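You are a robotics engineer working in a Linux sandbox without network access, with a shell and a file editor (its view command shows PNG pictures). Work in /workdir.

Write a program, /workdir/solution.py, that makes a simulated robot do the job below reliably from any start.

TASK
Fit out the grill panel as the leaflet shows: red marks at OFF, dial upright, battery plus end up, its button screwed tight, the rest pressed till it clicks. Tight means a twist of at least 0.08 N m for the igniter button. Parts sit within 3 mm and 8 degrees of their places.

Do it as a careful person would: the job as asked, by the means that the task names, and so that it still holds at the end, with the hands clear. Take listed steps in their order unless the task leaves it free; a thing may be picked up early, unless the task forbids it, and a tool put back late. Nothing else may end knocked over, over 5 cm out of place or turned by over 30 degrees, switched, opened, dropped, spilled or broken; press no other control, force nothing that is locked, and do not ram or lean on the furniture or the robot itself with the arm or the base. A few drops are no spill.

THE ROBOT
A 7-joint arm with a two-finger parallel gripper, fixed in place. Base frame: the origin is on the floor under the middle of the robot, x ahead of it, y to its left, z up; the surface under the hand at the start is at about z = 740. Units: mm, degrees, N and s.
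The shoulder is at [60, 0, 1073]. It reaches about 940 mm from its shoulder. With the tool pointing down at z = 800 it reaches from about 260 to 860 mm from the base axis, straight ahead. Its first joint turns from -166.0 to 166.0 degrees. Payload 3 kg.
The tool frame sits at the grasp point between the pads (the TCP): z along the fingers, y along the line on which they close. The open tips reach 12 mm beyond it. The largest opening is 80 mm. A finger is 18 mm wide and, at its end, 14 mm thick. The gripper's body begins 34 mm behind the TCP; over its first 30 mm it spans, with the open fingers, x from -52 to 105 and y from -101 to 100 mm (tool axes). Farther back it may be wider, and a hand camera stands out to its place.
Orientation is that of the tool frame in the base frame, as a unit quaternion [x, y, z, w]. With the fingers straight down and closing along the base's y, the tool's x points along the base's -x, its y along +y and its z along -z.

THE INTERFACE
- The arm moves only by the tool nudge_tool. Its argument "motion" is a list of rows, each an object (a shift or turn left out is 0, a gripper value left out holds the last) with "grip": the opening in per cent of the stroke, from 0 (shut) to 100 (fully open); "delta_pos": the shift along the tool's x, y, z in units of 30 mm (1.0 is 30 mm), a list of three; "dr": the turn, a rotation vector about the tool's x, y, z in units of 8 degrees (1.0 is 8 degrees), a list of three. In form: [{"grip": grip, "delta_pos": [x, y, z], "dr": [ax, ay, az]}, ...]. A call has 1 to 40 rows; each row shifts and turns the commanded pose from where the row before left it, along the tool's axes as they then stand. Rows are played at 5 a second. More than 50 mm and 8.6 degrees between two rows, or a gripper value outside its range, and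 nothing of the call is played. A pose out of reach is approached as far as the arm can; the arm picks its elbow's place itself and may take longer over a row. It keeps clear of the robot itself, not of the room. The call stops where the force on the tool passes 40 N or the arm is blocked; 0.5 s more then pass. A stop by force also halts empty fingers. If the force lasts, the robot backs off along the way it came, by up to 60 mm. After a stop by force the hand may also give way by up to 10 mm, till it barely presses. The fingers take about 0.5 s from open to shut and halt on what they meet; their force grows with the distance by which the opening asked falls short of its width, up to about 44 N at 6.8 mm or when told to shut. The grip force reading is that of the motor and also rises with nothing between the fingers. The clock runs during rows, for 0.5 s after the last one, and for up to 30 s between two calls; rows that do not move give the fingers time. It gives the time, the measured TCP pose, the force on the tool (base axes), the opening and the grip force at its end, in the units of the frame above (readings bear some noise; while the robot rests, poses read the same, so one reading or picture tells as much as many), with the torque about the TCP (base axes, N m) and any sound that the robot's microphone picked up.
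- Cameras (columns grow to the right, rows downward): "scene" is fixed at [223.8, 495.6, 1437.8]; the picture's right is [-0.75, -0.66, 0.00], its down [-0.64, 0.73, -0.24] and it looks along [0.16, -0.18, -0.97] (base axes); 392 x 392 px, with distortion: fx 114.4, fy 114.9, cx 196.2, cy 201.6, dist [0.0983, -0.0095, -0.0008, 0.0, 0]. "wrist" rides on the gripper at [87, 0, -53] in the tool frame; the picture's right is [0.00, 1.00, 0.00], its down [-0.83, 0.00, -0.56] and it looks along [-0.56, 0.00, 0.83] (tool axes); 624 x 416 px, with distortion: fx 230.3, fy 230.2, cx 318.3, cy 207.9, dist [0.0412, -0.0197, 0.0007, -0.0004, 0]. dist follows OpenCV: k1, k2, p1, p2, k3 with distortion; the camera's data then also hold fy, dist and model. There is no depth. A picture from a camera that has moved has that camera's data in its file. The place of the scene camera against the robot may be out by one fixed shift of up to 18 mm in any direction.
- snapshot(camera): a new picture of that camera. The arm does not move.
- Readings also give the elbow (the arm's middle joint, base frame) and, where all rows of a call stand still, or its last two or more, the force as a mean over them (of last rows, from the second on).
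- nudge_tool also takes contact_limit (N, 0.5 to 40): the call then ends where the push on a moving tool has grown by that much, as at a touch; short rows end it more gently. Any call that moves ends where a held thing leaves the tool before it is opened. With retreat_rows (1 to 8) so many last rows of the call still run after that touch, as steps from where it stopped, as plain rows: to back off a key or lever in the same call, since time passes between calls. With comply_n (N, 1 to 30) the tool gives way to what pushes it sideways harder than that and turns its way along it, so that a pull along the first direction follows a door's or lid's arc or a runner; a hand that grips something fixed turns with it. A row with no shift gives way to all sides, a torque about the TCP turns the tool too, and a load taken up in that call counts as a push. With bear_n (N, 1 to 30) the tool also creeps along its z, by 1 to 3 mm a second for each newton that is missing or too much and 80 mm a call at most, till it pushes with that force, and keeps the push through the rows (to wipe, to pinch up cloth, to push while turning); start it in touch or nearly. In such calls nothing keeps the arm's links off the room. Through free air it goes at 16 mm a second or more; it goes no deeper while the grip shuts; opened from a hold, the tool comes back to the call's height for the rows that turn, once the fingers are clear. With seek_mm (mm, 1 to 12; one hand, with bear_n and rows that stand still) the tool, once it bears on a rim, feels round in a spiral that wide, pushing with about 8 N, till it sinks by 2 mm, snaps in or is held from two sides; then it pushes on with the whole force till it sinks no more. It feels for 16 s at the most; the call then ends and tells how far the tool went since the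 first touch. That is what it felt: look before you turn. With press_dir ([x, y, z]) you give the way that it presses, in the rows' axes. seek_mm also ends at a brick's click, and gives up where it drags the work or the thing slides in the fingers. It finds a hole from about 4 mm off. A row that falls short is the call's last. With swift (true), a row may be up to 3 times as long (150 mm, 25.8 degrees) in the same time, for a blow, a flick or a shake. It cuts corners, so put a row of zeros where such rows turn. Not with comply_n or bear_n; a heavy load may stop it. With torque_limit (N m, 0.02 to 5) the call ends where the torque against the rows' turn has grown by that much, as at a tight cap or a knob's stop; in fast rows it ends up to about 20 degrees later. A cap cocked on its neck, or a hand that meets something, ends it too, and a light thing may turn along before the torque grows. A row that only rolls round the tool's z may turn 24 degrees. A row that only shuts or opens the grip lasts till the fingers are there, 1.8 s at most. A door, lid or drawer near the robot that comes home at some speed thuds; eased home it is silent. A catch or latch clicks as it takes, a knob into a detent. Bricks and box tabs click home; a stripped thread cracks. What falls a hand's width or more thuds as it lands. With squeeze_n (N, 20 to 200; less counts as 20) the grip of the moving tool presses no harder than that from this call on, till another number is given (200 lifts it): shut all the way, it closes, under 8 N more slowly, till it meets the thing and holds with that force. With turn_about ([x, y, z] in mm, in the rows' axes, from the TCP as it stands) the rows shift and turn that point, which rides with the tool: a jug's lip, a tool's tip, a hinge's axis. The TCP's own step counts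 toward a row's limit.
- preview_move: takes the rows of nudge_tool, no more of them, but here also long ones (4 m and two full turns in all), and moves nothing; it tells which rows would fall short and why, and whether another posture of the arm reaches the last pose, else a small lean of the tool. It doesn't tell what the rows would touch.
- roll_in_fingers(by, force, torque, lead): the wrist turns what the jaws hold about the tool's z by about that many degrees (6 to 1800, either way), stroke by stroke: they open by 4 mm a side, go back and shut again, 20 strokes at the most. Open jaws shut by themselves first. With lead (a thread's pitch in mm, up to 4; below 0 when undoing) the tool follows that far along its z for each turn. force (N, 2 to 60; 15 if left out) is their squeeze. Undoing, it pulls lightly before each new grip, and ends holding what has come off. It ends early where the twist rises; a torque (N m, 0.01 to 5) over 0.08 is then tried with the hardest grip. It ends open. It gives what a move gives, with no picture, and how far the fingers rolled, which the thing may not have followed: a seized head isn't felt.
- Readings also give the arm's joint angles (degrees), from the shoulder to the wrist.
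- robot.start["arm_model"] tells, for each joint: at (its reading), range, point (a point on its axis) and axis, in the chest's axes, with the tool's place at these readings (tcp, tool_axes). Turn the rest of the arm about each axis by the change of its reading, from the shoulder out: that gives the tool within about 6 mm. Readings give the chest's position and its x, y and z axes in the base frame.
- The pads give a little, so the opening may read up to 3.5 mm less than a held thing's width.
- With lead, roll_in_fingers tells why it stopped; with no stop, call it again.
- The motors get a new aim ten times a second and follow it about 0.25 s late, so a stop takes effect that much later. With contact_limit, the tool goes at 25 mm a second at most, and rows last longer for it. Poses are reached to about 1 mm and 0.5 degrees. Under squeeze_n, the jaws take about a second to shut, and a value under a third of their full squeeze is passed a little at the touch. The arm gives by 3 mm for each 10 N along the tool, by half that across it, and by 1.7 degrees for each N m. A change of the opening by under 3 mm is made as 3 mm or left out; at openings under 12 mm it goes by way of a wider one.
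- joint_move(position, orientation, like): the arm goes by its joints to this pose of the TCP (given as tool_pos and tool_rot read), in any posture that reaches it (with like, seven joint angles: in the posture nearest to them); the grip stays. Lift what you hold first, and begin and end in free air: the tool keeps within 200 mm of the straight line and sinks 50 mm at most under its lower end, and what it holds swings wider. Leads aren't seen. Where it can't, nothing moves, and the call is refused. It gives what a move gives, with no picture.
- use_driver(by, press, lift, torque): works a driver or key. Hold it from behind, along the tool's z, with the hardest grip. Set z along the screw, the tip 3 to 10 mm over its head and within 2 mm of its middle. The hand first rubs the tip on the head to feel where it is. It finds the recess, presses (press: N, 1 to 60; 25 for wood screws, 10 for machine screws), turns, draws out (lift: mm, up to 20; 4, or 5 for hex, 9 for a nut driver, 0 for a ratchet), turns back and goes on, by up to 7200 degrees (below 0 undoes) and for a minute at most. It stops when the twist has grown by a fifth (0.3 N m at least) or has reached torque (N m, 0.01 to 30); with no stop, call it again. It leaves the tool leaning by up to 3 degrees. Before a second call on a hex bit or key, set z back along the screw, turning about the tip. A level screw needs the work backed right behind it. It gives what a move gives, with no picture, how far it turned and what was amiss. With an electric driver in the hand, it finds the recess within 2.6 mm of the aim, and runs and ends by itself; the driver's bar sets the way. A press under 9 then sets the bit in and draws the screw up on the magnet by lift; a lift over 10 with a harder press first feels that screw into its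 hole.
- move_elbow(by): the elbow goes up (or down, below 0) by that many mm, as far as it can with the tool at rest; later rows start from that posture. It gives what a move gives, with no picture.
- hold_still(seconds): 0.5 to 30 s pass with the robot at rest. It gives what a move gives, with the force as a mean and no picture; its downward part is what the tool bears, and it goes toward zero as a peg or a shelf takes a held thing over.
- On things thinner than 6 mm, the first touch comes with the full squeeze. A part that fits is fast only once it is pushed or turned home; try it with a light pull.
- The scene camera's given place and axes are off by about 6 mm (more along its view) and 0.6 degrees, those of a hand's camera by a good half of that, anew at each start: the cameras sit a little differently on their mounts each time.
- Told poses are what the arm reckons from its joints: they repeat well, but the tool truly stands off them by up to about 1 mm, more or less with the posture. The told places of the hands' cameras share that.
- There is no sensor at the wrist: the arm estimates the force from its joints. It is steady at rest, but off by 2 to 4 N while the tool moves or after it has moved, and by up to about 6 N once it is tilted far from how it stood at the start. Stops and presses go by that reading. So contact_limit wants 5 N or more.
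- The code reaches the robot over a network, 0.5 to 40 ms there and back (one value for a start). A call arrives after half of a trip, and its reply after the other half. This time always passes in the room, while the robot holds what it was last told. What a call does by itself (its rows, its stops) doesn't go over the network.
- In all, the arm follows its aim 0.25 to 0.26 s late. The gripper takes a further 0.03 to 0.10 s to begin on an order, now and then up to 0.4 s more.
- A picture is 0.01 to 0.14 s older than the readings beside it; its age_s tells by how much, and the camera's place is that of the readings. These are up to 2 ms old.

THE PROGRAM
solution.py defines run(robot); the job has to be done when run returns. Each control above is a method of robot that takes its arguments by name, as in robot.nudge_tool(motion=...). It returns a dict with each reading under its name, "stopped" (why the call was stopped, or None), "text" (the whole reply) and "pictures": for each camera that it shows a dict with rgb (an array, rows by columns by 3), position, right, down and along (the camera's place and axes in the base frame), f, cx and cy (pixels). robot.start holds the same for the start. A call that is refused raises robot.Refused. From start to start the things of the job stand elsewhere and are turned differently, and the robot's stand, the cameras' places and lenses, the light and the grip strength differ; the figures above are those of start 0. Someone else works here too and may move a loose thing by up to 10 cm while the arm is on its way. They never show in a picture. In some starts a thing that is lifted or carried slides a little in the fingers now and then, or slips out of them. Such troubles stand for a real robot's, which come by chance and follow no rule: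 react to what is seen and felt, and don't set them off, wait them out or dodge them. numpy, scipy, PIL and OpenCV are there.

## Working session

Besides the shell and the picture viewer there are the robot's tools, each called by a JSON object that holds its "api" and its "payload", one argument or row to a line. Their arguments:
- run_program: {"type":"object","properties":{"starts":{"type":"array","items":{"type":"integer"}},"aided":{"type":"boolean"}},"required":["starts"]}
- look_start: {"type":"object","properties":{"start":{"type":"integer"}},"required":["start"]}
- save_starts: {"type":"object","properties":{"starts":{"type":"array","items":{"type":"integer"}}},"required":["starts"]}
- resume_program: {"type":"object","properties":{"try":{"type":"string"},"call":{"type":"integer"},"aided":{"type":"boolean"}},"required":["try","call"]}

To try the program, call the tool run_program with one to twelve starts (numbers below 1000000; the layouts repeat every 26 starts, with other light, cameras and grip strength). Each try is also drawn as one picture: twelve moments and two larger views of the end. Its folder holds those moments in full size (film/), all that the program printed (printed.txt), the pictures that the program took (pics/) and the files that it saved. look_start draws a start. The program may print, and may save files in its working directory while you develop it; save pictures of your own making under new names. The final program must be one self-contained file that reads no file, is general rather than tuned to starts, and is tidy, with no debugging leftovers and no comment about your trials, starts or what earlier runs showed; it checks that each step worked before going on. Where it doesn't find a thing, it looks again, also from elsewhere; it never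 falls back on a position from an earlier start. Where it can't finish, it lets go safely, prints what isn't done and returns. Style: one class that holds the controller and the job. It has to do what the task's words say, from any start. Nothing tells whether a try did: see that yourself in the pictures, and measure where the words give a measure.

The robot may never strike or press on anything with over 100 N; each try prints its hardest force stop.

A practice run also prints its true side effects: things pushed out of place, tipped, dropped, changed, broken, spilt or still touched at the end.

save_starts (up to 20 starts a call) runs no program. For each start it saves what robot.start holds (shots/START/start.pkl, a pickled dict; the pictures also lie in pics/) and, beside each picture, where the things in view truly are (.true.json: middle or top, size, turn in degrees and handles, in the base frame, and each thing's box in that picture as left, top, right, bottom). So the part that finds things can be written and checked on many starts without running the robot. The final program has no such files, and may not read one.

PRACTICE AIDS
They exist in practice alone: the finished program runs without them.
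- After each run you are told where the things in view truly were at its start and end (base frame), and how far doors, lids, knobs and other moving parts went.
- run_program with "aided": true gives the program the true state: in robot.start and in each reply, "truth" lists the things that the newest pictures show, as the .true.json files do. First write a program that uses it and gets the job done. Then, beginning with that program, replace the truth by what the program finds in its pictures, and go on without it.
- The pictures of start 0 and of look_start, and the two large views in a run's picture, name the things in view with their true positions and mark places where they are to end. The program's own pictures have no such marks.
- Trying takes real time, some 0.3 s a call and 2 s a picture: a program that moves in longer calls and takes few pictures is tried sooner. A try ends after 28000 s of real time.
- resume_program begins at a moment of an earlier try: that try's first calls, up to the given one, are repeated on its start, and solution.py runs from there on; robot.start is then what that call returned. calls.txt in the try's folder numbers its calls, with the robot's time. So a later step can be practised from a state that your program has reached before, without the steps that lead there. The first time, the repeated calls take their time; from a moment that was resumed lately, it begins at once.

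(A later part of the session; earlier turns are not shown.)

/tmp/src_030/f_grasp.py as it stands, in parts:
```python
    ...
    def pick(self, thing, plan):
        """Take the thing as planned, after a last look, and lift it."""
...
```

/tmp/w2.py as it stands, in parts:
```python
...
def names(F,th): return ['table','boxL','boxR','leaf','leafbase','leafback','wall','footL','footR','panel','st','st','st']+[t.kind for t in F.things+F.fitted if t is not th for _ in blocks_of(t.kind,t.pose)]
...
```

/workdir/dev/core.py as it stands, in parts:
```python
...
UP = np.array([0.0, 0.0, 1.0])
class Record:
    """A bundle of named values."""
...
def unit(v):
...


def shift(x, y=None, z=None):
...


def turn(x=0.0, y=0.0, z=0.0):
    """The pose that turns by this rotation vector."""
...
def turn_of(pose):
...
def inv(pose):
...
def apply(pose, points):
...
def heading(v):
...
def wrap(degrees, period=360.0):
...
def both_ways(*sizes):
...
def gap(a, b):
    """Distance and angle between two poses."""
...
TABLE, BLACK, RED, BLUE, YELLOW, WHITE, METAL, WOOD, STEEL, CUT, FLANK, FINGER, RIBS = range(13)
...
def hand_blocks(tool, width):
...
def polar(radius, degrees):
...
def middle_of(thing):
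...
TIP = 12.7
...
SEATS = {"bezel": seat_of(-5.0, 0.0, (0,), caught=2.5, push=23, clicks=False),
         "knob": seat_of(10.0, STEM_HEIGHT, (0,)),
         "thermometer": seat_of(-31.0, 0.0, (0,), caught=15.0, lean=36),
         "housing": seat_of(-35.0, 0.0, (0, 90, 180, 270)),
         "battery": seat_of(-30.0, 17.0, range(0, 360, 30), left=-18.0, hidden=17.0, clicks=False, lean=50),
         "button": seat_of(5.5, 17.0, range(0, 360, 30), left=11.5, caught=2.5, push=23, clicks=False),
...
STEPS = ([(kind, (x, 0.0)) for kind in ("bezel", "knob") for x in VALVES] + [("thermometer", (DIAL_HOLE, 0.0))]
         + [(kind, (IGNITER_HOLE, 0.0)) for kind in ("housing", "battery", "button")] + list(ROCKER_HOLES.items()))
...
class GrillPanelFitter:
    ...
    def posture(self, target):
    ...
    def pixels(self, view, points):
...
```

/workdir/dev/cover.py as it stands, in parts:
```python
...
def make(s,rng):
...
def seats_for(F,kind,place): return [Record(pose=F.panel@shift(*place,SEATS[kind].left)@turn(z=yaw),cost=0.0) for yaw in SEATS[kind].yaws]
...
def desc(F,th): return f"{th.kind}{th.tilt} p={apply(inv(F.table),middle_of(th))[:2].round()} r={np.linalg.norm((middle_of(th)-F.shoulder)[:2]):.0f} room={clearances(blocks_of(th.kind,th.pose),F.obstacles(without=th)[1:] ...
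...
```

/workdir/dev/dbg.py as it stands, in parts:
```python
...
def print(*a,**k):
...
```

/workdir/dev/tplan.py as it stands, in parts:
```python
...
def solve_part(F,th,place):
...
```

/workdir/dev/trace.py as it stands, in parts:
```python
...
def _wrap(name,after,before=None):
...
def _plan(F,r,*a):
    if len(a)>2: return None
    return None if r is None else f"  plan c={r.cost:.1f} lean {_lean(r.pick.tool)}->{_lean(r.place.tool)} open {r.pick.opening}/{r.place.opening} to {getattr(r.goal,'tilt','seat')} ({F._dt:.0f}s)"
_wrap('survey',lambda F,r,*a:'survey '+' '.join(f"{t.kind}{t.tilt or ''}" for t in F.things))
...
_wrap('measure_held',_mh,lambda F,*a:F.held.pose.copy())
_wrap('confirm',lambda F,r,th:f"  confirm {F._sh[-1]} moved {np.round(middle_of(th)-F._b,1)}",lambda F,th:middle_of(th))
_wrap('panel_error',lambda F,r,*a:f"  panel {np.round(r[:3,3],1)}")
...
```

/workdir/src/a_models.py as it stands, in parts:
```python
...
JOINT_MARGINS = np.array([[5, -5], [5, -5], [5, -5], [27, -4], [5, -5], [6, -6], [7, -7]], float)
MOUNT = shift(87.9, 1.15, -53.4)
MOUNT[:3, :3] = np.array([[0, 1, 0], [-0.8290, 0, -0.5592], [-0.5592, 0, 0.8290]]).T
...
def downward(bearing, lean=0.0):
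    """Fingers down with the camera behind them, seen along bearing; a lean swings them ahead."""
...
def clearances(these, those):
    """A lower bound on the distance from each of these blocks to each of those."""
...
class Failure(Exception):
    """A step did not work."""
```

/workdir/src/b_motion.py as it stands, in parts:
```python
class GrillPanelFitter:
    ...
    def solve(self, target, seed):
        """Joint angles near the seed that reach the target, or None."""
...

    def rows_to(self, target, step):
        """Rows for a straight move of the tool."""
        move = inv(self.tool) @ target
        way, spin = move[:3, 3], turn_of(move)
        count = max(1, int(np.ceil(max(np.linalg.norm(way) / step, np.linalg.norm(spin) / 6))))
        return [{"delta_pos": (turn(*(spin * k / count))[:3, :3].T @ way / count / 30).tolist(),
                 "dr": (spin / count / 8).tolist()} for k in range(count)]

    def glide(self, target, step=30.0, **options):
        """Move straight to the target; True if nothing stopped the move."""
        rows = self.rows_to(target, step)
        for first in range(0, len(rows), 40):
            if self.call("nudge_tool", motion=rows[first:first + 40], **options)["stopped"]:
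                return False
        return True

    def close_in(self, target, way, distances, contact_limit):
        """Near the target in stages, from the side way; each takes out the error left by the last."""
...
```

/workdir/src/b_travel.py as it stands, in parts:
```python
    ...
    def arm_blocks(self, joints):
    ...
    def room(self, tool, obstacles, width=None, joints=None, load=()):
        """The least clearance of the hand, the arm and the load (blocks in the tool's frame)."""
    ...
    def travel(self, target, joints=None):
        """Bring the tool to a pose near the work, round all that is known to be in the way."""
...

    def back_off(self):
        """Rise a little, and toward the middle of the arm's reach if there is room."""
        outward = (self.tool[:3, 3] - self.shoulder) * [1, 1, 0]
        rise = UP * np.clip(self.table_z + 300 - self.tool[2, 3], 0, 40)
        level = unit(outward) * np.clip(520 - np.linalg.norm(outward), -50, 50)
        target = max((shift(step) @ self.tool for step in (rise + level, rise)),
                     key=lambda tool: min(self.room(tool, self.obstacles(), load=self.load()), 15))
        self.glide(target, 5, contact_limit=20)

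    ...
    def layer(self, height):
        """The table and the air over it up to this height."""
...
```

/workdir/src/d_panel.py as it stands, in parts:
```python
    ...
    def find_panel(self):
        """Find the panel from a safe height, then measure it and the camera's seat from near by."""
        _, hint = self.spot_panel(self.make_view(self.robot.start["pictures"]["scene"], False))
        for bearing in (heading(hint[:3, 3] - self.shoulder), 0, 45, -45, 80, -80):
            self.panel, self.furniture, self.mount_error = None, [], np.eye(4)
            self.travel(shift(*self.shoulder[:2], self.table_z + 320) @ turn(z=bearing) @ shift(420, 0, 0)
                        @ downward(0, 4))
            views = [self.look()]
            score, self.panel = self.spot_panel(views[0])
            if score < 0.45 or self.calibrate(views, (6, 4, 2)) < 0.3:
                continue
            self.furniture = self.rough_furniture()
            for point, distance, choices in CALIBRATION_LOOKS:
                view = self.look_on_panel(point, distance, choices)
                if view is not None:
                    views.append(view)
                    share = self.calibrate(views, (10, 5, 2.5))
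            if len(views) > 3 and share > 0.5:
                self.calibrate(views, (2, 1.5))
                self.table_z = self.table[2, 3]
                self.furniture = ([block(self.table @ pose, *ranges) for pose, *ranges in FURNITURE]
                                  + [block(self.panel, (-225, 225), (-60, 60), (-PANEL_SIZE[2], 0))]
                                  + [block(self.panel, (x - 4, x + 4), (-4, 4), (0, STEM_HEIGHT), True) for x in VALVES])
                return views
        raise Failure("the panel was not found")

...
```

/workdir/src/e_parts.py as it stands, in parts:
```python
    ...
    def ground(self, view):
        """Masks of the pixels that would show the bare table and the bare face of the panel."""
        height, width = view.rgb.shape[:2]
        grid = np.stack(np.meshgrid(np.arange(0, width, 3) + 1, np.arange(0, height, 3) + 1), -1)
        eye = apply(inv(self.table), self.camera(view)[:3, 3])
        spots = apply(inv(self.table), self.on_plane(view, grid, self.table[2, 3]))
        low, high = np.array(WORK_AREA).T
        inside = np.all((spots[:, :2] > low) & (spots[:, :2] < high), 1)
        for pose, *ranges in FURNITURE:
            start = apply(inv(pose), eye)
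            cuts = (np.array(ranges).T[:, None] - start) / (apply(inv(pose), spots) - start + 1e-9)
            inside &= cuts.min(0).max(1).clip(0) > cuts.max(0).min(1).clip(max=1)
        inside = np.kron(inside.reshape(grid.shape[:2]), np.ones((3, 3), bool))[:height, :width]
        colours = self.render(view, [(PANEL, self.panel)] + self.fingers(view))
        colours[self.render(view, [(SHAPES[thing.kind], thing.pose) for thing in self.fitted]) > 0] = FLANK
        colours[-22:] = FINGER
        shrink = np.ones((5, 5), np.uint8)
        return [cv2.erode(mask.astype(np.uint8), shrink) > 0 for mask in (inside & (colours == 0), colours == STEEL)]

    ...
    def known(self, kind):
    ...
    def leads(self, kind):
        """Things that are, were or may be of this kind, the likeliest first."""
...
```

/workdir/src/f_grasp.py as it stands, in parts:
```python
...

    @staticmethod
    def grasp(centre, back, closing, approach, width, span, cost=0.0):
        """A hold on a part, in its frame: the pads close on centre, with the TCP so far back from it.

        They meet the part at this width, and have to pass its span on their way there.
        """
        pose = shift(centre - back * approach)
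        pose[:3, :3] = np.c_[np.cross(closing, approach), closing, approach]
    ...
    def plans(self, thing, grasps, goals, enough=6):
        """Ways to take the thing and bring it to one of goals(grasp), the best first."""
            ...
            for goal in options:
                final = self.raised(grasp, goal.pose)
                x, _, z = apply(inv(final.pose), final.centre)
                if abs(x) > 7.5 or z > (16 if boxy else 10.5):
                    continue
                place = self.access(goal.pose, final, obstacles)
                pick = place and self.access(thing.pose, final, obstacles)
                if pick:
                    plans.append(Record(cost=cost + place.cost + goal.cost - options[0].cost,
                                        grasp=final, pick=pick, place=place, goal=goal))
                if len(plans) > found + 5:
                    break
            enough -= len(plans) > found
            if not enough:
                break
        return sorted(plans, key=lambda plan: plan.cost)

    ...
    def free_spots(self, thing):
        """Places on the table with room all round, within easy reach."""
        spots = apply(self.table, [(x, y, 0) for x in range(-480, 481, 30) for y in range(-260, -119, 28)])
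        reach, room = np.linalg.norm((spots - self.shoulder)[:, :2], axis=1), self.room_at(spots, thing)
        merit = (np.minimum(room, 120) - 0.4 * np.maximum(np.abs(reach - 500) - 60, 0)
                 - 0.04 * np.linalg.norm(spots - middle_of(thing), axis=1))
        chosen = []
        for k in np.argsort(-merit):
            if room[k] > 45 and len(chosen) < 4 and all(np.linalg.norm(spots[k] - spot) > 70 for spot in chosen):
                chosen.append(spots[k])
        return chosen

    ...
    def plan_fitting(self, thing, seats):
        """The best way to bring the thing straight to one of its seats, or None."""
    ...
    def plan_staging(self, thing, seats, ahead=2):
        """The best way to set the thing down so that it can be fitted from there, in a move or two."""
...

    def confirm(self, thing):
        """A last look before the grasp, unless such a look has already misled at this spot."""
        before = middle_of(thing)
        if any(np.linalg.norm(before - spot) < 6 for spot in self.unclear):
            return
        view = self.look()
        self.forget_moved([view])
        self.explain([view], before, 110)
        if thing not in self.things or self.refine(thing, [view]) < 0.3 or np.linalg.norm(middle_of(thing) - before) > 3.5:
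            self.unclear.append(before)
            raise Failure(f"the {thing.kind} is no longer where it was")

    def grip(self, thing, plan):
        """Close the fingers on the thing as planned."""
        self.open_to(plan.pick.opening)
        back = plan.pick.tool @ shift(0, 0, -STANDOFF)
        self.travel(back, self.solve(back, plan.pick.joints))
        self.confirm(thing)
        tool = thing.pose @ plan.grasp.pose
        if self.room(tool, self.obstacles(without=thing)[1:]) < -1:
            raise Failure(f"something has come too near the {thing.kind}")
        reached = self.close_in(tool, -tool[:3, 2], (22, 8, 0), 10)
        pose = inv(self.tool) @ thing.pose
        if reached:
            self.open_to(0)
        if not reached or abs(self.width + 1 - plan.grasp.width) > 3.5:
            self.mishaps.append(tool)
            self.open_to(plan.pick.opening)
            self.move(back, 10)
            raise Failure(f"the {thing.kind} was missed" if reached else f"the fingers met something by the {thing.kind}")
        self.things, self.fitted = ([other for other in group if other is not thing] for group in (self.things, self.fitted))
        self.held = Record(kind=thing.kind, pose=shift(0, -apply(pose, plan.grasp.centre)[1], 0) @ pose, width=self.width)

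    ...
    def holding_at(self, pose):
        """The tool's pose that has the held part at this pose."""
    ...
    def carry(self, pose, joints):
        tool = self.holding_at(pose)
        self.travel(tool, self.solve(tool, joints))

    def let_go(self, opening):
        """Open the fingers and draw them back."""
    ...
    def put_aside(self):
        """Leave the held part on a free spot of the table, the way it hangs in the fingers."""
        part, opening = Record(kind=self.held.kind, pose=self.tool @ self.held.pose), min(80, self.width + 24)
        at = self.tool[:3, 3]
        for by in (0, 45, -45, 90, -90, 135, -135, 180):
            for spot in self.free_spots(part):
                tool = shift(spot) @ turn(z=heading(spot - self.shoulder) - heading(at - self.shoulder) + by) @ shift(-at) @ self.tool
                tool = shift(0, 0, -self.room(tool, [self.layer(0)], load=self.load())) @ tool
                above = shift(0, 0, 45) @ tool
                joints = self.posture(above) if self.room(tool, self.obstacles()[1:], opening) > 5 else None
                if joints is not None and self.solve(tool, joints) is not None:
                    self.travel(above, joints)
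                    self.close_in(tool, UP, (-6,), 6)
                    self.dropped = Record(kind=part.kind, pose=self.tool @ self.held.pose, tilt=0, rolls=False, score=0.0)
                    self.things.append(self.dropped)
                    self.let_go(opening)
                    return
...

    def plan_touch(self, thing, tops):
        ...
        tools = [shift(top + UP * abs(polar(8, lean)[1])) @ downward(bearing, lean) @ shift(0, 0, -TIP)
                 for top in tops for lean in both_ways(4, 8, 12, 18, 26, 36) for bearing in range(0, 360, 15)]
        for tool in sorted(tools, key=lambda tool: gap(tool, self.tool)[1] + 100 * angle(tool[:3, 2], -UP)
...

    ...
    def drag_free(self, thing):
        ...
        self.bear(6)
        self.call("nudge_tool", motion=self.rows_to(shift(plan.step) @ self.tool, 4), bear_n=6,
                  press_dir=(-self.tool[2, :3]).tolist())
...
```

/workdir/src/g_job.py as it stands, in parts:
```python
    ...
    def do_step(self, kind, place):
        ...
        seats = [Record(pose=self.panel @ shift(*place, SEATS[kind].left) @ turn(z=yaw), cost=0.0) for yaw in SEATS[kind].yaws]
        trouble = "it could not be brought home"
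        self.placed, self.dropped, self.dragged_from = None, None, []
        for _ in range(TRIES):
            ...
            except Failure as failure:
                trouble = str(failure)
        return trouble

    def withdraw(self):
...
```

View /tmp/a.png

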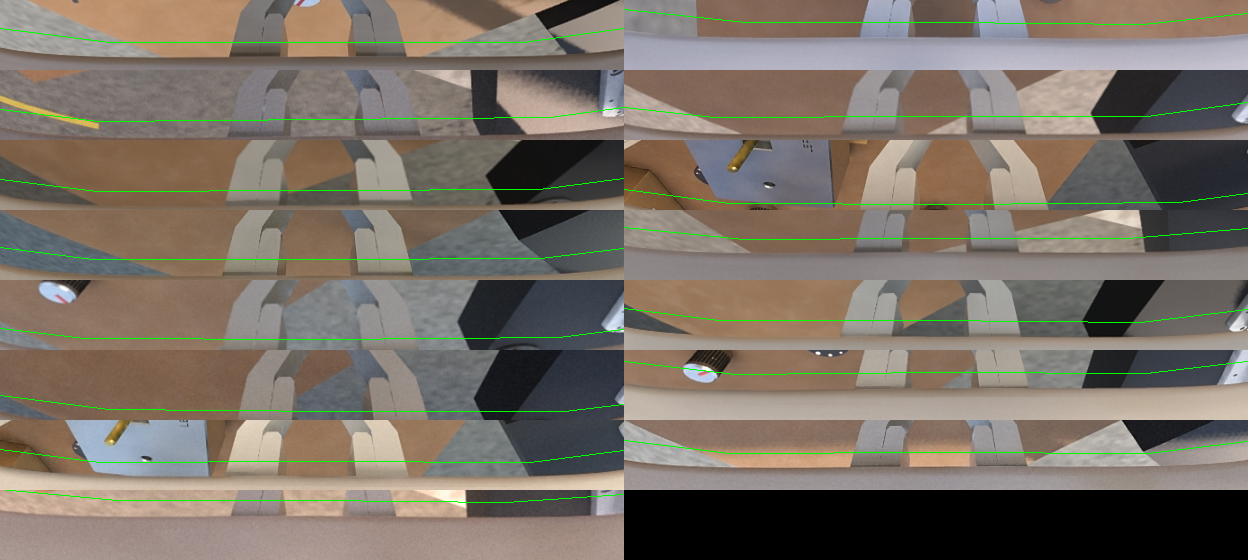

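```bash
cd /workdir && python3 - <<'E'
def sub(f,a,b):
    s=open('src/'+f).read(); assert s.count(a)==1,(f,a,s.count(a)); open('src/'+f,'w').write(s.replace(a,b))
sub('e_parts.py','        colours[-22:] = FINGER\n','        colours[int(self.pixels(view, apply(view.tool, PALM_EDGE))[1]):] = FINGER\n')
sub('a_models.py','MOUNT = shift(87.9','PALM_EDGE = (21.5, 0.0, -33.5)\nMOUNT = shift(87.9')
# rows
sub('b_motion.py','''    def rows_to(self, target, step):
        """Rows for a straight move of the tool."""
        move = inv(self.tool) @ target
        way, spin = move[:3, 3], turn_of(move)
        count = max(1, int(np.ceil(max(np.linalg.norm(way) / step, np.linalg.norm(spin) / 6))))
''','''    @staticmethod
    def rows_between(start, end, step):
        """Rows for a straight move of the tool."""
        move = inv(start) @ end
        way, spin = move[:3, 3], turn_of(move)
        count = max(1, int(np.ceil(max(np.linalg.norm(way) / step, np.linalg.norm(spin) / 6.5))))
''')
sub('b_motion.py','''    def glide(self, target, step=30.0, **options):
        """Move straight to the target; True if nothing stopped the move."""
        rows = self.rows_to(target, step)
''','''    def glide(self, target, step=30.0, via=(), **options):
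        """Move to the target in straight lines; True if nothing stopped the move."""
        poses = [self.tool, *via, target]
        rows = [row for start, end in zip(poses, poses[1:]) for row in self.rows_between(start, end, step)]
''')
sub('f_grasp.py','''motion=self.rows_to(shift(plan.step) @ self.tool, 4), bear_n=6,''','''motion=self.rows_between(self.tool, shift(plan.step) @ self.tool, 4), bear_n=6,''')
sub('b_travel.py','''    def back_off(self):''','''    def low_way(self, target, spin):
        """Poses toward a target, with this turn about the vertical, each just high enough to pass over what lies there."""
        obstacles, load, start = self.obstacles() + [self.layer(18)], self.load(), self.tool
        lean = turn_of(inv(start) @ turn(z=-spin) @ target)
        count = int(max(gap(start, target)[0] / 20, (abs(spin) + np.linalg.norm(lean)) / 6)) + 2
        poses = []
        for share in np.linspace(0, 1, count):
            pose = turn(z=spin * share) @ start @ turn(*lean * share)
            pose[:3, 3] = *(start + (target - start) * share)[:2, 3], min(start[2, 3], target[2, 3])
            while self.room(pose, obstacles, load=load) < 12:
                pose[2, 3] += 6
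            poses.append(pose)
        needed = np.array([pose[2, 3] for pose in poses])
        needed[[0, -1]] = np.maximum(needed[[0, -1]], [start[2, 3], target[2, 3]])
        for k, pose in enumerate(poses):
            pose[2, 3] = (needed - 15 * np.maximum(np.abs(np.arange(count) - k) - 1, 0)).max()
        return poses

    def can_follow(self, poses):
        """Whether the arm can pass through these poses from its present posture, clear of everything."""
        joints, obstacles = self.joints, self.obstacles()
        for pose in poses:
            before, joints = joints, self.solve(pose, joints)
            if joints is None or np.abs(joints - before).max() > 40 or clearances(self.arm_blocks(joints), obstacles).min() < 8:
                return False
        return True

    def skim(self, target):
        """Take the load to a pose by a low way, so that it would not fall far; True if that worked."""
        spin = wrap(heading(target[:3, 1]) - heading(self.tool[:3, 1]))
        for way in (self.low_way(target, by) for by in (spin, spin - np.copysign(360, spin))):
            if self.can_follow(way + [target]):
                return self.glide(target, 26, way) and gap(self.tool, target)[0] < 5
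        return False

    def back_off(self):''')
sub('f_grasp.py','''        tool = self.holding_at(pose)
        self.travel(tool, self.solve(tool, joints))
''','''        tool = self.holding_at(pose)
        if not self.skim(tool):
            self.travel(tool, self.solve(tool, joints))
''')
sub('f_grasp.py','''                    self.travel(above, joints)
                    self.close_in(tool, UP, (-6,), 6)''','''                    self.carry(above @ self.held.pose, joints)
                    self.close_in(tool, UP, (-6,), 6)''')
sub('f_grasp.py','''                    plans.append(Record(cost=cost + place.cost + goal.cost - options[0].cost,
''','''                    swing = np.abs(place.joints - pick.joints).max() / 250
                    plans.append(Record(cost=cost + place.cost + goal.cost - options[0].cost + swing,
''')
sub('f_grasp.py','''        spots = apply(self.table, [(x, y, 0) for x in range(-480, 481, 30) for y in range(-260, -119, 28)])
''','''        grid = np.array([(x, y, 0) for x in range(-480, 481, 30) for y in range(-260, -119, 28)])
        spots = apply(self.table, grid)
''')
sub('f_grasp.py','''                 - 0.04 * np.linalg.norm(spots - middle_of(thing), axis=1))''','''                 - 0.04 * np.linalg.norm(spots - middle_of(thing), axis=1) - 0.3 * np.maximum(-180 - grid[:, 1], 0))''')
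# confirm
sub('f_grasp.py','''    def confirm(self, thing):''','''    def confirm(self, thing, grasp):''')
sub('f_grasp.py','''            raise Failure(f"the {thing.kind} is no longer where it was")
''','''            raise Failure(f"the {thing.kind} is no longer where it was")
        if self.room(thing.pose @ grasp.pose, self.obstacles(without=thing)[1:]) < -1:
            self.unclear.append(before)
            raise Failure(f"something has come too near the {thing.kind}")
''')
sub('f_grasp.py','''        self.confirm(thing)
        tool = thing.pose @ plan.grasp.pose
        if self.room(tool, self.obstacles(without=thing)[1:]) < -1:
            raise Failure(f"something has come too near the {thing.kind}")
''','''        self.confirm(thing, plan.grasp)
        tool = thing.pose @ plan.grasp.pose
''')
sub('f_grasp.py','both_ways(4, 8, 12, 18, 26, 36) for bearing','both_ways(4, 8, 12, 18, 26, 36, 45, 54) for bearing')
# panel search
sub('d_panel.py','''        for bearing in (heading(hint[:3, 3] - self.shoulder), 0, 45, -45, 80, -80):
            self.panel, self.furniture, self.mount_error = None, [], np.eye(4)
            self.travel(shift(*self.shoulder[:2], self.table_z + 320) @ turn(z=bearing) @ shift(420, 0, 0)
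                        @ downward(0, 4))
            views''','''        for bearing in (np.clip(heading(hint[:3, 3] - self.shoulder), -55, 55), 0, 45, -45, 80, -80):
            self.panel, self.furniture, self.mount_error = None, [], np.eye(4)
            try:
                self.travel(shift(*self.shoulder[:2], self.table_z + 320) @ turn(z=bearing) @ shift(420, 0, 0) @ downward(0, 4))
            except Failure:
                continue
            views''')
sub('g_job.py','''        trouble = "it could not be brought home"
''','''        troubles = ["it could not be brought home"]
''')
sub('g_job.py','''                trouble = str(failure)
        return trouble
''','''                troubles.append(str(failure))
                if troubles.count(troubles[-1]) > 5:
                    break
        return troubles[-1]
''')
s=open('dev/trace.py').read()
s=s.replace("lambda F,r,th:f\"  confirm","lambda F,r,th,g:f\"  confirm").replace("moved {np.round(middle_of(th)-F._b,1)}\",lambda F,th:middle_of(th))","moved {np.round(middle_of(th)-F._b,1)}\",lambda F,th,g:middle_of(th))")
s=s.replace("open {r.pick.opening}/{r.place.opening}","open {r.pick.opening:.0f}/{r.place.opening:.0f}")
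s+="_wrap('skim',lambda F,r,t:None if r else f\"  skim failed {np.round(gap(F.tool,t))} {np.round(F.joints)} {(F.reply['stopped'] or '')[:60]}\")\n"
open('dev/trace.py','w').write(s)
E
dev/build.sh dev/dbg.py dev/trace.py; cat > /tmp/d.py <<'E'
exec(open('/tmp/w2.py').read().split("if __name__=='__main__':\n for s")[0])
F=ck('/workdir/runs/033_start51/step6.ck'); th=F.known('knob')[0]; print(desc(F,th)); print(solve_part(F,th,STEPS[5][1]))
st=load('/workdir/shots/2/start.pkl'); print(st['tool_pos'],st['joint angles'])
# low ways
for s in (8,15,2,18,13,6):
    F=make(s,np.random.default_rng(0)); out=[]
    for kind,place in STEPS:
        L=F.leads(kind)
        if not L: continue
        th=L[0]; seats=seats_for(F,kind,place)
        for _ in range(4):
            p=F.plan_fitting(th,seats); fit=bool(p); p=p or F.plan_staging(th,seats)
            if not p: break
            F.things.remove(th); F.held=Record(kind=kind,pose=inv(p.grasp.pose)); t=shift(0,0,35)@p.pick.tool
            F.reply={'tool_pos':t[:3,3],'tool_rot':Rotation.from_matrix(t[:3,:3]).as_quat(),'grip_width':p.grasp.width,'joint angles':F.solve(t,p.pick.joints)}
            tg=shift(0,0,SEATS[kind].rim-SEATS[kind].left+(32 if kind=='bezel' else 22) if fit else 35)@p.place.tool
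            def g(target,step,via): out.append(f"{len(via)}/{max((v@F.held.pose)[2,3] for v in via)-740:.0f}"); F.reply['tool_pos']=target[:3,3]; return True
            F.glide=g
            if not F.skim(tg): out.append('X'+kind)
            F.held=None
            if fit: F.fitted.append(Record(kind=kind,pose=F.panel@shift(*place,SEATS[kind].home))); break
            th.pose,th.tilt=p.goal.settled,p.goal.tilt; F.things.append(th)
    print(s,*out,flush=True)
E
OMP_NUM_THREADS=1 timeout 570 python3 /tmp/d.py
```

```text
knob0 p=[-252.  193.] r=909 room=18
['NONE t be reached']
[492.2, 201.2, 1080.7] [24.7, -12.5, 0.2, 131.2, 0.1, 61.3, 24.9]
8 11/95 19/95 29/95 33/101 12/101 25/107 24/77 39/46 13/77 13/94 39/44 12/77 19/44 13/83
15 13/95 31/95 23/95 13/101 34/107 18/101 38/46 13/77 19/55 13/94 18/94 6/44 14/44 11/77 11/44 14/44 17/83
2 17/95 12/95 18/101 16/107 22/107 32/101 21/46 19/77 12/94 32/44 16/77 8/44 22/45 14/83
18 19/95 17/95 19/95 14/101 34/107 24/107 32/125 25/77 15/46 14/77 17/94 19/44 16/77
13 11/95 36/95 22/95 21/101 32/107 18/35 22/107 28/107 5/46 15/46 13/77 18/94 17/44 14/44 15/77 28/44 15/83
6 10/95 28/95 22/95 21/101 19/107 11/101 24/77 9/77 18/94 18/44 17/77 8/80 22/45 16/83
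```

```bash
cd /workdir && cat > /tmp/d.py <<'E'
exec(open('/tmp/w2.py').read().split("if __name__=='__main__':\n for s")[0])
F=ck('/workdir/runs/033_start51/step6.ck'); th=F.known('knob')[0]; N=names(F,th); obs=F.obstacles(th)
top=apply(th.pose,[0,0,28.3]); inward=unit((F.shoulder-top)*[1,1,0]); b=heading(-inward)
for lean in (36,45,54,62,70):
  for sg in (1,-1):
    out=[]
    for d in (0,5,9,14,20):
        tool=shift(top+d*inward+UP*abs(polar(8,lean)[1]))@downward(b+(0 if sg>0 else 180),lean*sg)@shift(0,0,-TIP)
        c=clearances(hand_blocks(tool,0),obs); i,j=np.unravel_index(c.argmin(),c.shape); J=F.posture(shift(0,0,-3)@tool)
        out.append(f"{HB[i]}/{N[j]} {c.min():.0f} {'far' if J is None else round(F.room(tool,obs,0,J))}")
    print(lean*sg,round(np.linalg.norm(apply(tool,[0,0,-207])-F.shoulder)),out)
for lean in (30,40,50,60,70): print(lean,[max(r for r in range(700,1000,3) if r==700 or F.posture(shift(60+r,0,z)@downward(0,lean)) is not None) for z in (760,785)],end='; ')
E
OMP_NUM_THREADS=1 timeout 570 python3 /tmp/d.py
```

```text
36 770 ['cam/panel -6 far', 'cam/panel -11 far', 'cam/panel -15 far', 'cam/panel -20 -20', 'cam/panel -25 -25']
-36 770 ['body/leaf 0 far', 'body/leaf 4 far', 'body/leaf 7 far', 'body/leaf 11 1', 'body/leaf 15 1']
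45 748 ['arm/panel -9 far', 'arm/panel -14 -14', 'arm/panel -18 -18', 'arm/panel -22 -22', 'arm/panel -26 -26']
-45 748 ['body/leaf 6 far', 'body/leaf 10 -14', 'body/leaf 13 -14', 'bump/panel 15 -14', 'bump/panel 11 -14']
54 731 ['arm/panel -9 far', 'arm/panel -14 -46', 'arm/panel -18 -46', 'arm/panel -23 -46', 'arm/panel -28 -46']
-54 731 ['body/leaf 10 far', 'wrist/panel 10 -46', 'wrist/panel 8 -46', 'wrist/panel 5 -46', 'bump/panel 1 -46']
62 722 ['cam/table -23 far', 'cam/table -23 far', 'cam/table -23 far', 'cam/table -23 -59', 'arm/panel -25 -59']
-62 722 ['wrist/panel -4 far', 'wrist/panel -6 far', 'wrist/panel -8 far', 'wrist/panel -10 -59', 'wrist/panel -13 -59']
70 718 ['cam/table -40 far', 'cam/table -40 far', 'cam/table -40 far', 'cam/table -40 far', 'cam/table -40 far']
-70 718 ['wrist/panel -22 far', 'wrist/panel -24 far', 'wrist/panel -25 far', 'wrist/panel -27 far', 'wrist/panel -29 far']
30 [874, 880]; 40 [886, 892]; 50 [889, 898]; 60 [880, 892]; 70 [859, 874]; 
```

{"api": "run_program", "payload": {
  "starts": [28,86,96,29,61,36,37,38],
  "aided": true
}}

```text
start 28: the program ran to its end; ended at 1427 s after 687 calls; force stops 0; side effects: none; picture: runs/034_start28/film.png
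truly, at the start (base frame, mm): knob bezel middle [120.0, 568.0, 747.0], turned -25.0 degrees; knob bezel middle [354.0, 502.0, 747.0], turned -110.0 degrees; knob bezel middle [396.0, 739.0, 747.0], turned -10.0 degrees; igniter battery middle [815.0, 315.0, 785.0], turned -83.0 degrees; burner knob middle [249.0, 620.0, 754.0], turned -145.0 degrees; burner knob middle [261.0, 684.0, 754.0], turned -79.0 degrees; burner knob middle [276.0, 751.0, 754.0], turned -69.0 degrees; grill thermometer middle [609.0, 58.0, 763.0], turned 66.0 degrees; igniter housing middle [786.0, 168.0, 754.0], turned 13.0 degrees; igniter button middle [586.0, 204.0, 754.0], turned -87.0 degrees; blue rocker middle [539.0, 278.0, 751.0], turned 128.0 degrees; red rocker middle [466.0, 366.0, 751.0], turned 41.0 degrees
truly, at the end (base frame, mm): knob bezel middle [427.0, 576.0, 798.0], turned -45.0 degrees; knob bezel middle [484.0, 519.0, 798.0], turned -46.0 degrees; knob bezel middle [540.0, 462.0, 798.0], turned -45.0 degrees; burner knob middle [427.0, 575.0, 819.0], turned -46.0 degrees; burner knob middle [483.0, 519.0, 819.0], turned -45.0 degrees; burner knob middle [540.0, 462.0, 819.0], turned -45.0 degrees; grill thermometer middle [374.0, 628.0, 788.0], turned -46.0 degrees; igniter housing middle [589.0, 413.0, 786.0], turned 135.0 degrees; igniter button middle [589.0, 413.0, 814.0], turned -78.0 degrees; blue rocker middle [652.0, 390.0, 793.0], turned 135.0 degrees; red rocker middle [612.0, 350.0, 793.0], turned 135.0 degrees; parts block middle [810.0, 354.0, 759.0], turned -83.0 degrees; leaflet middle [687.0, 687.0, 873.0], turned -45.0 degrees
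  !! the thermometer is no longer where it was (pic70 call 267)
  !! the thermometer is no longer where it was (pic75 call 279)
  !! the housing slipped in the fingers (pic90 call 377)
  !! the battery slipped in the fingers (pic103 call 442)
  !! the battery slipped in the fingers (pic111 call 479)
  !! the battery slipped in the fingers (pic116 call 500)
END t=1427 real=1735s

start 86: the program ran to its end; ended at 1012 s after 498 calls; force stops 1, the hardest at 40 N; side effects: none; picture: runs/034_start86/film.png
truly, at the start (base frame, mm): knob bezel middle [469.0, 288.0, 747.0], turned -35.0 degrees; knob bezel middle [335.0, 599.0, 747.0], turned -148.0 degrees; knob bezel middle [431.0, 669.0, 747.0], turned 119.0 degrees; burner knob middle [169.0, 515.0, 754.0], turned 123.0 degrees; burner knob middle [346.0, 336.0, 754.0], turned -83.0 degrees; burner knob middle [326.0, 732.0, 754.0], turned 11.0 degrees; grill thermometer middle [541.0, 97.0, 763.0], turned -91.0 degrees; igniter housing middle [738.0, -41.0, 754.0], turned -161.0 degrees; igniter button middle [724.0, 93.0, 754.0], turned -70.0 degrees; blue rocker middle [864.0, 82.0, 751.0], turned -9.0 degrees; red rocker middle [462.0, 204.0, 751.0], turned 150.0 degrees
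truly, at the end (base frame, mm): knob bezel middle [477.0, 475.0, 798.0], turned -45.0 degrees; knob bezel middle [533.0, 419.0, 798.0], turned -45.0 degrees; knob bezel middle [590.0, 362.0, 798.0], turned -45.0 degrees; burner knob middle [477.0, 475.0, 819.0], turned -45.0 degrees; burner knob middle [533.0, 419.0, 819.0], turned -46.0 degrees; burner knob middle [590.0, 362.0, 819.0], turned -45.0 degrees; grill thermometer middle [424.0, 528.0, 787.0], turned -46.0 degrees; igniter housing middle [639.0, 313.0, 786.0], turned 45.0 degrees; igniter button middle [639.0, 313.0, 814.0], turned -31.0 degrees; blue rocker middle [702.0, 290.0, 793.0], turned -45.0 degrees; red rocker middle [662.0, 250.0, 793.0], turned -45.0 degrees; parts block middle [864.0, 271.0, 759.0], turned -56.0 degrees; leaflet middle [738.0, 587.0, 873.0], turned -45.0 degrees
  !! the knob slipped in the fingers (pic29 call 122)
  !! the knob slipped in the fingers (pic39 call 165)
  !! the thermometer slipped in the fingers (pic54 call 236)
END t=1012 real=1304s

start 96: the program ran to its end; ended at 965 s after 465 calls; force stops 1, the hardest at 40 N; side effects: none; picture: runs/034_start96/film.png
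truly, at the start (base frame, mm): knob bezel middle [346.0, 359.0, 747.0], turned -60.0 degrees; knob bezel middle [697.0, 314.0, 747.0], turned -45.0 degrees; knob bezel middle [371.0, 254.0, 747.0], turned -141.0 degrees; igniter battery middle [702.0, -324.0, 785.0], turned -81.0 degrees; burner knob middle [581.0, 418.0, 754.0], turned 7.0 degrees; burner knob middle [426.0, 523.0, 754.0], turned 104.0 degrees; burner knob middle [598.0, 332.0, 754.0], turned -12.0 degrees; grill thermometer middle [732.0, -184.0, 765.0], turned 162.0 degrees; igniter housing middle [395.0, -268.0, 754.0], turned 12.0 degrees; igniter button middle [514.0, -375.0, 754.0], turned -94.0 degrees; blue rocker middle [644.0, -371.0, 751.0], turned -25.0 degrees; red rocker middle [605.0, -211.0, 751.0], turned 114.0 degrees; parts block middle [696.0, -284.0, 759.0], turned -81.0 degrees
truly, at the end (base frame, mm): knob bezel middle [602.0, 140.0, 798.0], turned -89.0 degrees; knob bezel middle [603.0, -19.0, 798.0], turned -91.0 degrees; knob bezel middle [603.0, 60.0, 798.0], turned -90.0 degrees; burner knob middle [602.0, -20.0, 819.0], turned -90.0 degrees; burner knob middle [602.0, 60.0, 819.0], turned -90.0 degrees; burner knob middle [602.0, 140.0, 819.0], turned -90.0 degrees; grill thermometer middle [603.0, 215.0, 787.0], turned -90.0 degrees; igniter housing middle [602.0, -90.0, 786.0], turned 0.0 degrees; igniter button middle [602.0, -90.0, 814.0], turned -53.0 degrees; blue rocker middle [630.0, -150.0, 793.0], turned 90.0 degrees; red rocker middle [574.0, -150.0, 793.0], turned 90.0 degrees; parts block middle [696.0, -284.0, 759.0], turned -81.0 degrees; leaflet middle [866.0, 35.0, 873.0], turned -90.0 degrees
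END t=965 real=1300s

start 29: the program ran to its end; ended at 1312 s after 633 calls; force stops 0; side effects: none; picture: runs/034_start29/film.png
truly, at the start (base frame, mm): knob bezel middle [267.0, 417.0, 747.0], turned -143.0 degrees; knob bezel middle [239.0, 615.0, 747.0], turned -5.0 degrees; knob bezel middle [265.0, 764.0, 747.0], turned -165.0 degrees; igniter battery middle [745.0, 213.0, 785.0], turned -17.0 degrees; burner knob middle [125.0, 586.0, 754.0], turned -60.0 degrees; burner knob middle [118.0, 742.0, 754.0], turned -147.0 degrees; burner knob middle [337.0, 698.0, 754.0], turned 177.0 degrees; grill thermometer middle [699.0, 356.0, 763.0], turned 96.0 degrees; igniter housing middle [681.0, 134.0, 754.0], turned -46.0 degrees; igniter button middle [615.0, 22.0, 754.0], turned -23.0 degrees; blue rocker middle [531.0, 120.0, 751.0], turned -179.0 degrees; red rocker middle [356.0, 431.0, 751.0], turned -24.0 degrees
truly, at the end (base frame, mm): knob bezel middle [377.0, 525.0, 798.0], turned -44.0 degrees; knob bezel middle [434.0, 469.0, 798.0], turned -45.0 degrees; knob bezel middle [490.0, 412.0, 798.0], turned -45.0 degrees; burner knob middle [377.0, 525.0, 819.0], turned -45.0 degrees; burner knob middle [433.0, 469.0, 819.0], turned -46.0 degrees; burner knob middle [490.0, 412.0, 819.0], turned -44.0 degrees; grill thermometer middle [324.0, 578.0, 787.0], turned -44.0 degrees; igniter housing middle [539.0, 363.0, 786.0], turned 45.0 degrees; igniter button middle [539.0, 363.0, 814.0], turned 26.0 degrees; blue rocker middle [602.0, 340.0, 793.0], turned 135.0 degrees; red rocker middle [562.0, 300.0, 793.0], turned -45.0 degrees; parts block middle [707.0, 224.0, 759.0], turned -17.0 degrees; leaflet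 middle [638.0, 638.0, 873.0], turned -45.0 degrees
  !! the thermometer slipped in the fingers (pic44 call 201)
  !! the housing slipped in the fingers (pic65 call 316)
  !! the housing was missed (pic70 call 336)
  !! the housing was missed (pic73 call 353)
  !! the housing was missed (pic76 call 370)
END t=1312 real=1664s

start 61: the program ran to its end; ended at 974 s after 486 calls; force stops 1, the hardest at 40 N; side effects: none; picture: runs/034_start61/film.png
truly, at the start (base frame, mm): knob bezel middle [312.0, 433.0, 747.0], turned 129.0 degrees; knob bezel middle [155.0, 507.0, 747.0], turned 37.0 degrees; knob bezel middle [217.0, 748.0, 747.0], turned -71.0 degrees; igniter battery middle [781.0, 279.0, 785.0], turned -28.0 degrees; burner knob middle [201.0, 631.0, 754.0], turned 151.0 degrees; burner knob middle [102.0, 770.0, 754.0], turned 20.0 degrees; burner knob middle [370.0, 691.0, 754.0], turned 59.0 degrees; grill thermometer middle [756.0, 343.0, 754.0], turned 102.0 degrees; igniter housing middle [312.0, 308.0, 754.0], turned 155.0 degrees; igniter button middle [661.0, 141.0, 754.0], turned 87.0 degrees; blue rocker middle [457.0, 198.0, 751.0], turned 42.0 degrees; red rocker middle [624.0, 224.0, 751.0], turned -60.0 degrees
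truly, at the end (base frame, mm): knob bezel middle [433.0, 469.0, 798.0], turned -44.0 degrees; knob bezel middle [377.0, 525.0, 798.0], turned -45.0 degrees; knob bezel middle [490.0, 413.0, 798.0], turned -45.0 degrees; burner knob middle [377.0, 525.0, 819.0], turned -45.0 degrees; burner knob middle [490.0, 412.0, 819.0], turned -45.0 degrees; burner knob middle [433.0, 469.0, 819.0], turned -44.0 degrees; grill thermometer middle [324.0, 578.0, 787.0], turned -46.0 degrees; igniter housing middle [539.0, 363.0, 786.0], turned 45.0 degrees; igniter button middle [539.0, 363.0, 814.0], turned 115.0 degrees; blue rocker middle [602.0, 340.0, 793.0], turned -45.0 degrees; red rocker middle [562.0, 300.0, 793.0], turned -45.0 degrees; parts block middle [745.0, 298.0, 759.0], turned -28.0 degrees; leaflet middle [638.0, 637.0, 873.0], turned -45.0 degrees
  !! the bezel is no longer where it was (pic24 call 89)
  !! the thermometer is no longer where it was (pic51 call 229)
END t=974 real=1277s

start 36: the program ran to its end; ended at 1036 s after 514 calls; force stops 0; side effects: none; picture: runs/034_start36/film.png
truly, at the start (base frame, mm): knob bezel middle [158.0, 735.0, 747.0], turned -162.0 degrees; knob bezel middle [202.0, 555.0, 747.0], turned 43.0 degrees; knob bezel middle [361.0, 791.0, 747.0], turned -107.0 degrees; igniter battery middle [778.0, 256.0, 785.0], turned -76.0 degrees; burner knob middle [142.0, 835.0, 754.0], turned 94.0 degrees; burner knob middle [278.0, 796.0, 754.0], turned 10.0 degrees; burner knob middle [43.0, 628.0, 754.0], turned 34.0 degrees; grill thermometer middle [439.0, 256.0, 763.0], turned -22.0 degrees; igniter housing middle [668.0, 422.0, 754.0], turned 33.0 degrees; igniter button middle [629.0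, 221.0, 754.0], turned -29.0 degrees; blue rocker middle [452.0, 342.0, 751.0], turned -150.0 degrees; red rocker middle [664.0, 317.0, 751.0], turned -75.0 degrees
truly, at the end (base frame, mm): knob bezel middle [434.0, 519.0, 798.0], turned -45.0 degrees; knob bezel middle [377.0, 575.0, 798.0], turned -45.0 degrees; knob bezel middle [490.0, 462.0, 798.0], turned -45.0 degrees; burner knob middle [490.0, 462.0, 819.0], turned -44.0 degrees; burner knob middle [433.0, 519.0, 819.0], turned -45.0 degrees; burner knob middle [377.0, 575.0, 819.0], turned -45.0 degrees; grill thermometer middle [324.0, 628.0, 787.0], turned -45.0 degrees; igniter housing middle [539.0, 413.0, 786.0], turned 45.0 degrees; igniter button middle [539.0, 413.0, 814.0], turned -16.0 degrees; blue rocker middle [602.0, 390.0, 793.0], turned -45.0 degrees; red rocker middle [562.0, 350.0, 793.0], turned -45.0 degrees; parts block middle [768.0, 295.0, 759.0], turned -76.0 degrees; leaflet middle [638.0, 687.0, 873.0], turned -45.0 degrees
END t=1036 real=1365s

start 37: the program ran to its end; ended at 998 s after 495 calls; force stops 0; side effects: none; picture: runs/034_start37/film.png
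truly, at the start (base frame, mm): knob bezel middle [436.0, 109.0, 747.0], turned -19.0 degrees; knob bezel middle [618.0, 337.0, 747.0], turned -55.0 degrees; knob bezel middle [748.0, 311.0, 747.0], turned -164.0 degrees; igniter battery middle [623.0, -393.0, 785.0], turned -119.0 degrees; burner knob middle [509.0, 458.0, 754.0], turned -36.0 degrees; burner knob middle [495.0, 353.0, 754.0], turned -36.0 degrees; burner knob middle [605.0, 447.0, 754.0], turned -97.0 degrees; grill thermometer middle [406.0, -82.0, 763.0], turned -30.0 degrees; igniter housing middle [492.0, -253.0, 754.0], turned 140.0 degrees; igniter button middle [663.0, -222.0, 754.0], turned -99.0 degrees; blue rocker middle [490.0, 5.0, 751.0], turned -152.0 degrees; red rocker middle [732.0, -208.0, 751.0], turned -62.0 degrees; parts block middle [643.0, -358.0, 759.0], turned -119.0 degrees
truly, at the end (base frame, mm): knob bezel middle [602.0, 140.0, 798.0], turned -90.0 degrees; knob bezel middle [603.0, 61.0, 798.0], turned -90.0 degrees; knob bezel middle [602.0, -19.0, 798.0], turned -90.0 degrees; burner knob middle [602.0, 60.0, 819.0], turned -89.0 degrees; burner knob middle [602.0, 140.0, 819.0], turned -90.0 degrees; burner knob middle [602.0, -20.0, 819.0], turned -90.0 degrees; grill thermometer middle [603.0, 215.0, 787.0], turned -94.0 degrees; igniter housing middle [603.0, -90.0, 786.0], turned -90.0 degrees; igniter button middle [603.0, -90.0, 814.0], turned -103.0 degrees; blue rocker middle [631.0, -150.0, 793.0], turned -90.0 degrees; red rocker middle [575.0, -150.0, 793.0], turned -90.0 degrees; parts block middle [643.0, -358.0, 759.0], turned -119.0 degrees; leaflet middle [866.0, 36.0, 873.0], turned -90.0 degrees
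  !! the thermometer is no longer where it was (pic44 call 195)
END t=998 real=1343s

start 38: the program ran to its end; ended at 944 s after 463 calls; force stops 0; side effects: none; picture: runs/034_start38/film.png
truly, at the start (base frame, mm): knob bezel middle [311.0, 360.0, 747.0], turned -117.0 degrees; knob bezel middle [285.0, 688.0, 747.0], turned -80.0 degrees; knob bezel middle [375.0, 732.0, 747.0], turned 95.0 degrees; igniter battery middle [760.0, 310.0, 785.0], turned -12.0 degrees; burner knob middle [32.0, 697.0, 754.0], turned -104.0 degrees; burner knob middle [136.0, 617.0, 754.0], turned 8.0 degrees; burner knob middle [172.0, 738.0, 754.0], turned -150.0 degrees; grill thermometer middle [795.0, 367.0, 763.0], turned -74.0 degrees; igniter housing middle [646.0, 236.0, 754.0], turned 114.0 degrees; igniter button middle [619.0, 129.0, 754.0], turned -13.0 degrees; blue rocker middle [778.0, 124.0, 751.0], turned 171.0 degrees; red rocker middle [414.0, 287.0, 751.0], turned 142.0 degrees
truly, at the end (base frame, mm): knob bezel middle [376.0, 525.0, 798.0], turned -45.0 degrees; knob bezel middle [433.0, 469.0, 798.0], turned -45.0 degrees; knob bezel middle [490.0, 412.0, 798.0], turned -45.0 degrees; burner knob middle [433.0, 469.0, 819.0], turned -46.0 degrees; burner knob middle [377.0, 525.0, 819.0], turned -45.0 degrees; burner knob middle [490.0, 412.0, 819.0], turned -46.0 degrees; grill thermometer middle [324.0, 578.0, 787.0], turned -45.0 degrees; igniter housing middle [539.0, 363.0, 786.0], turned 45.0 degrees; igniter button middle [539.0, 363.0, 814.0], turned -3.0 degrees; blue rocker middle [602.0, 340.0, 793.0], turned -45.0 degrees; red rocker middle [562.0, 300.0, 793.0], turned 135.0 degrees; parts block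 middle [720.0, 318.0, 759.0], turned -12.0 degrees; leaflet middle [638.0, 637.0, 873.0], turned -45.0 degrees
END t=944 real=1202s
```

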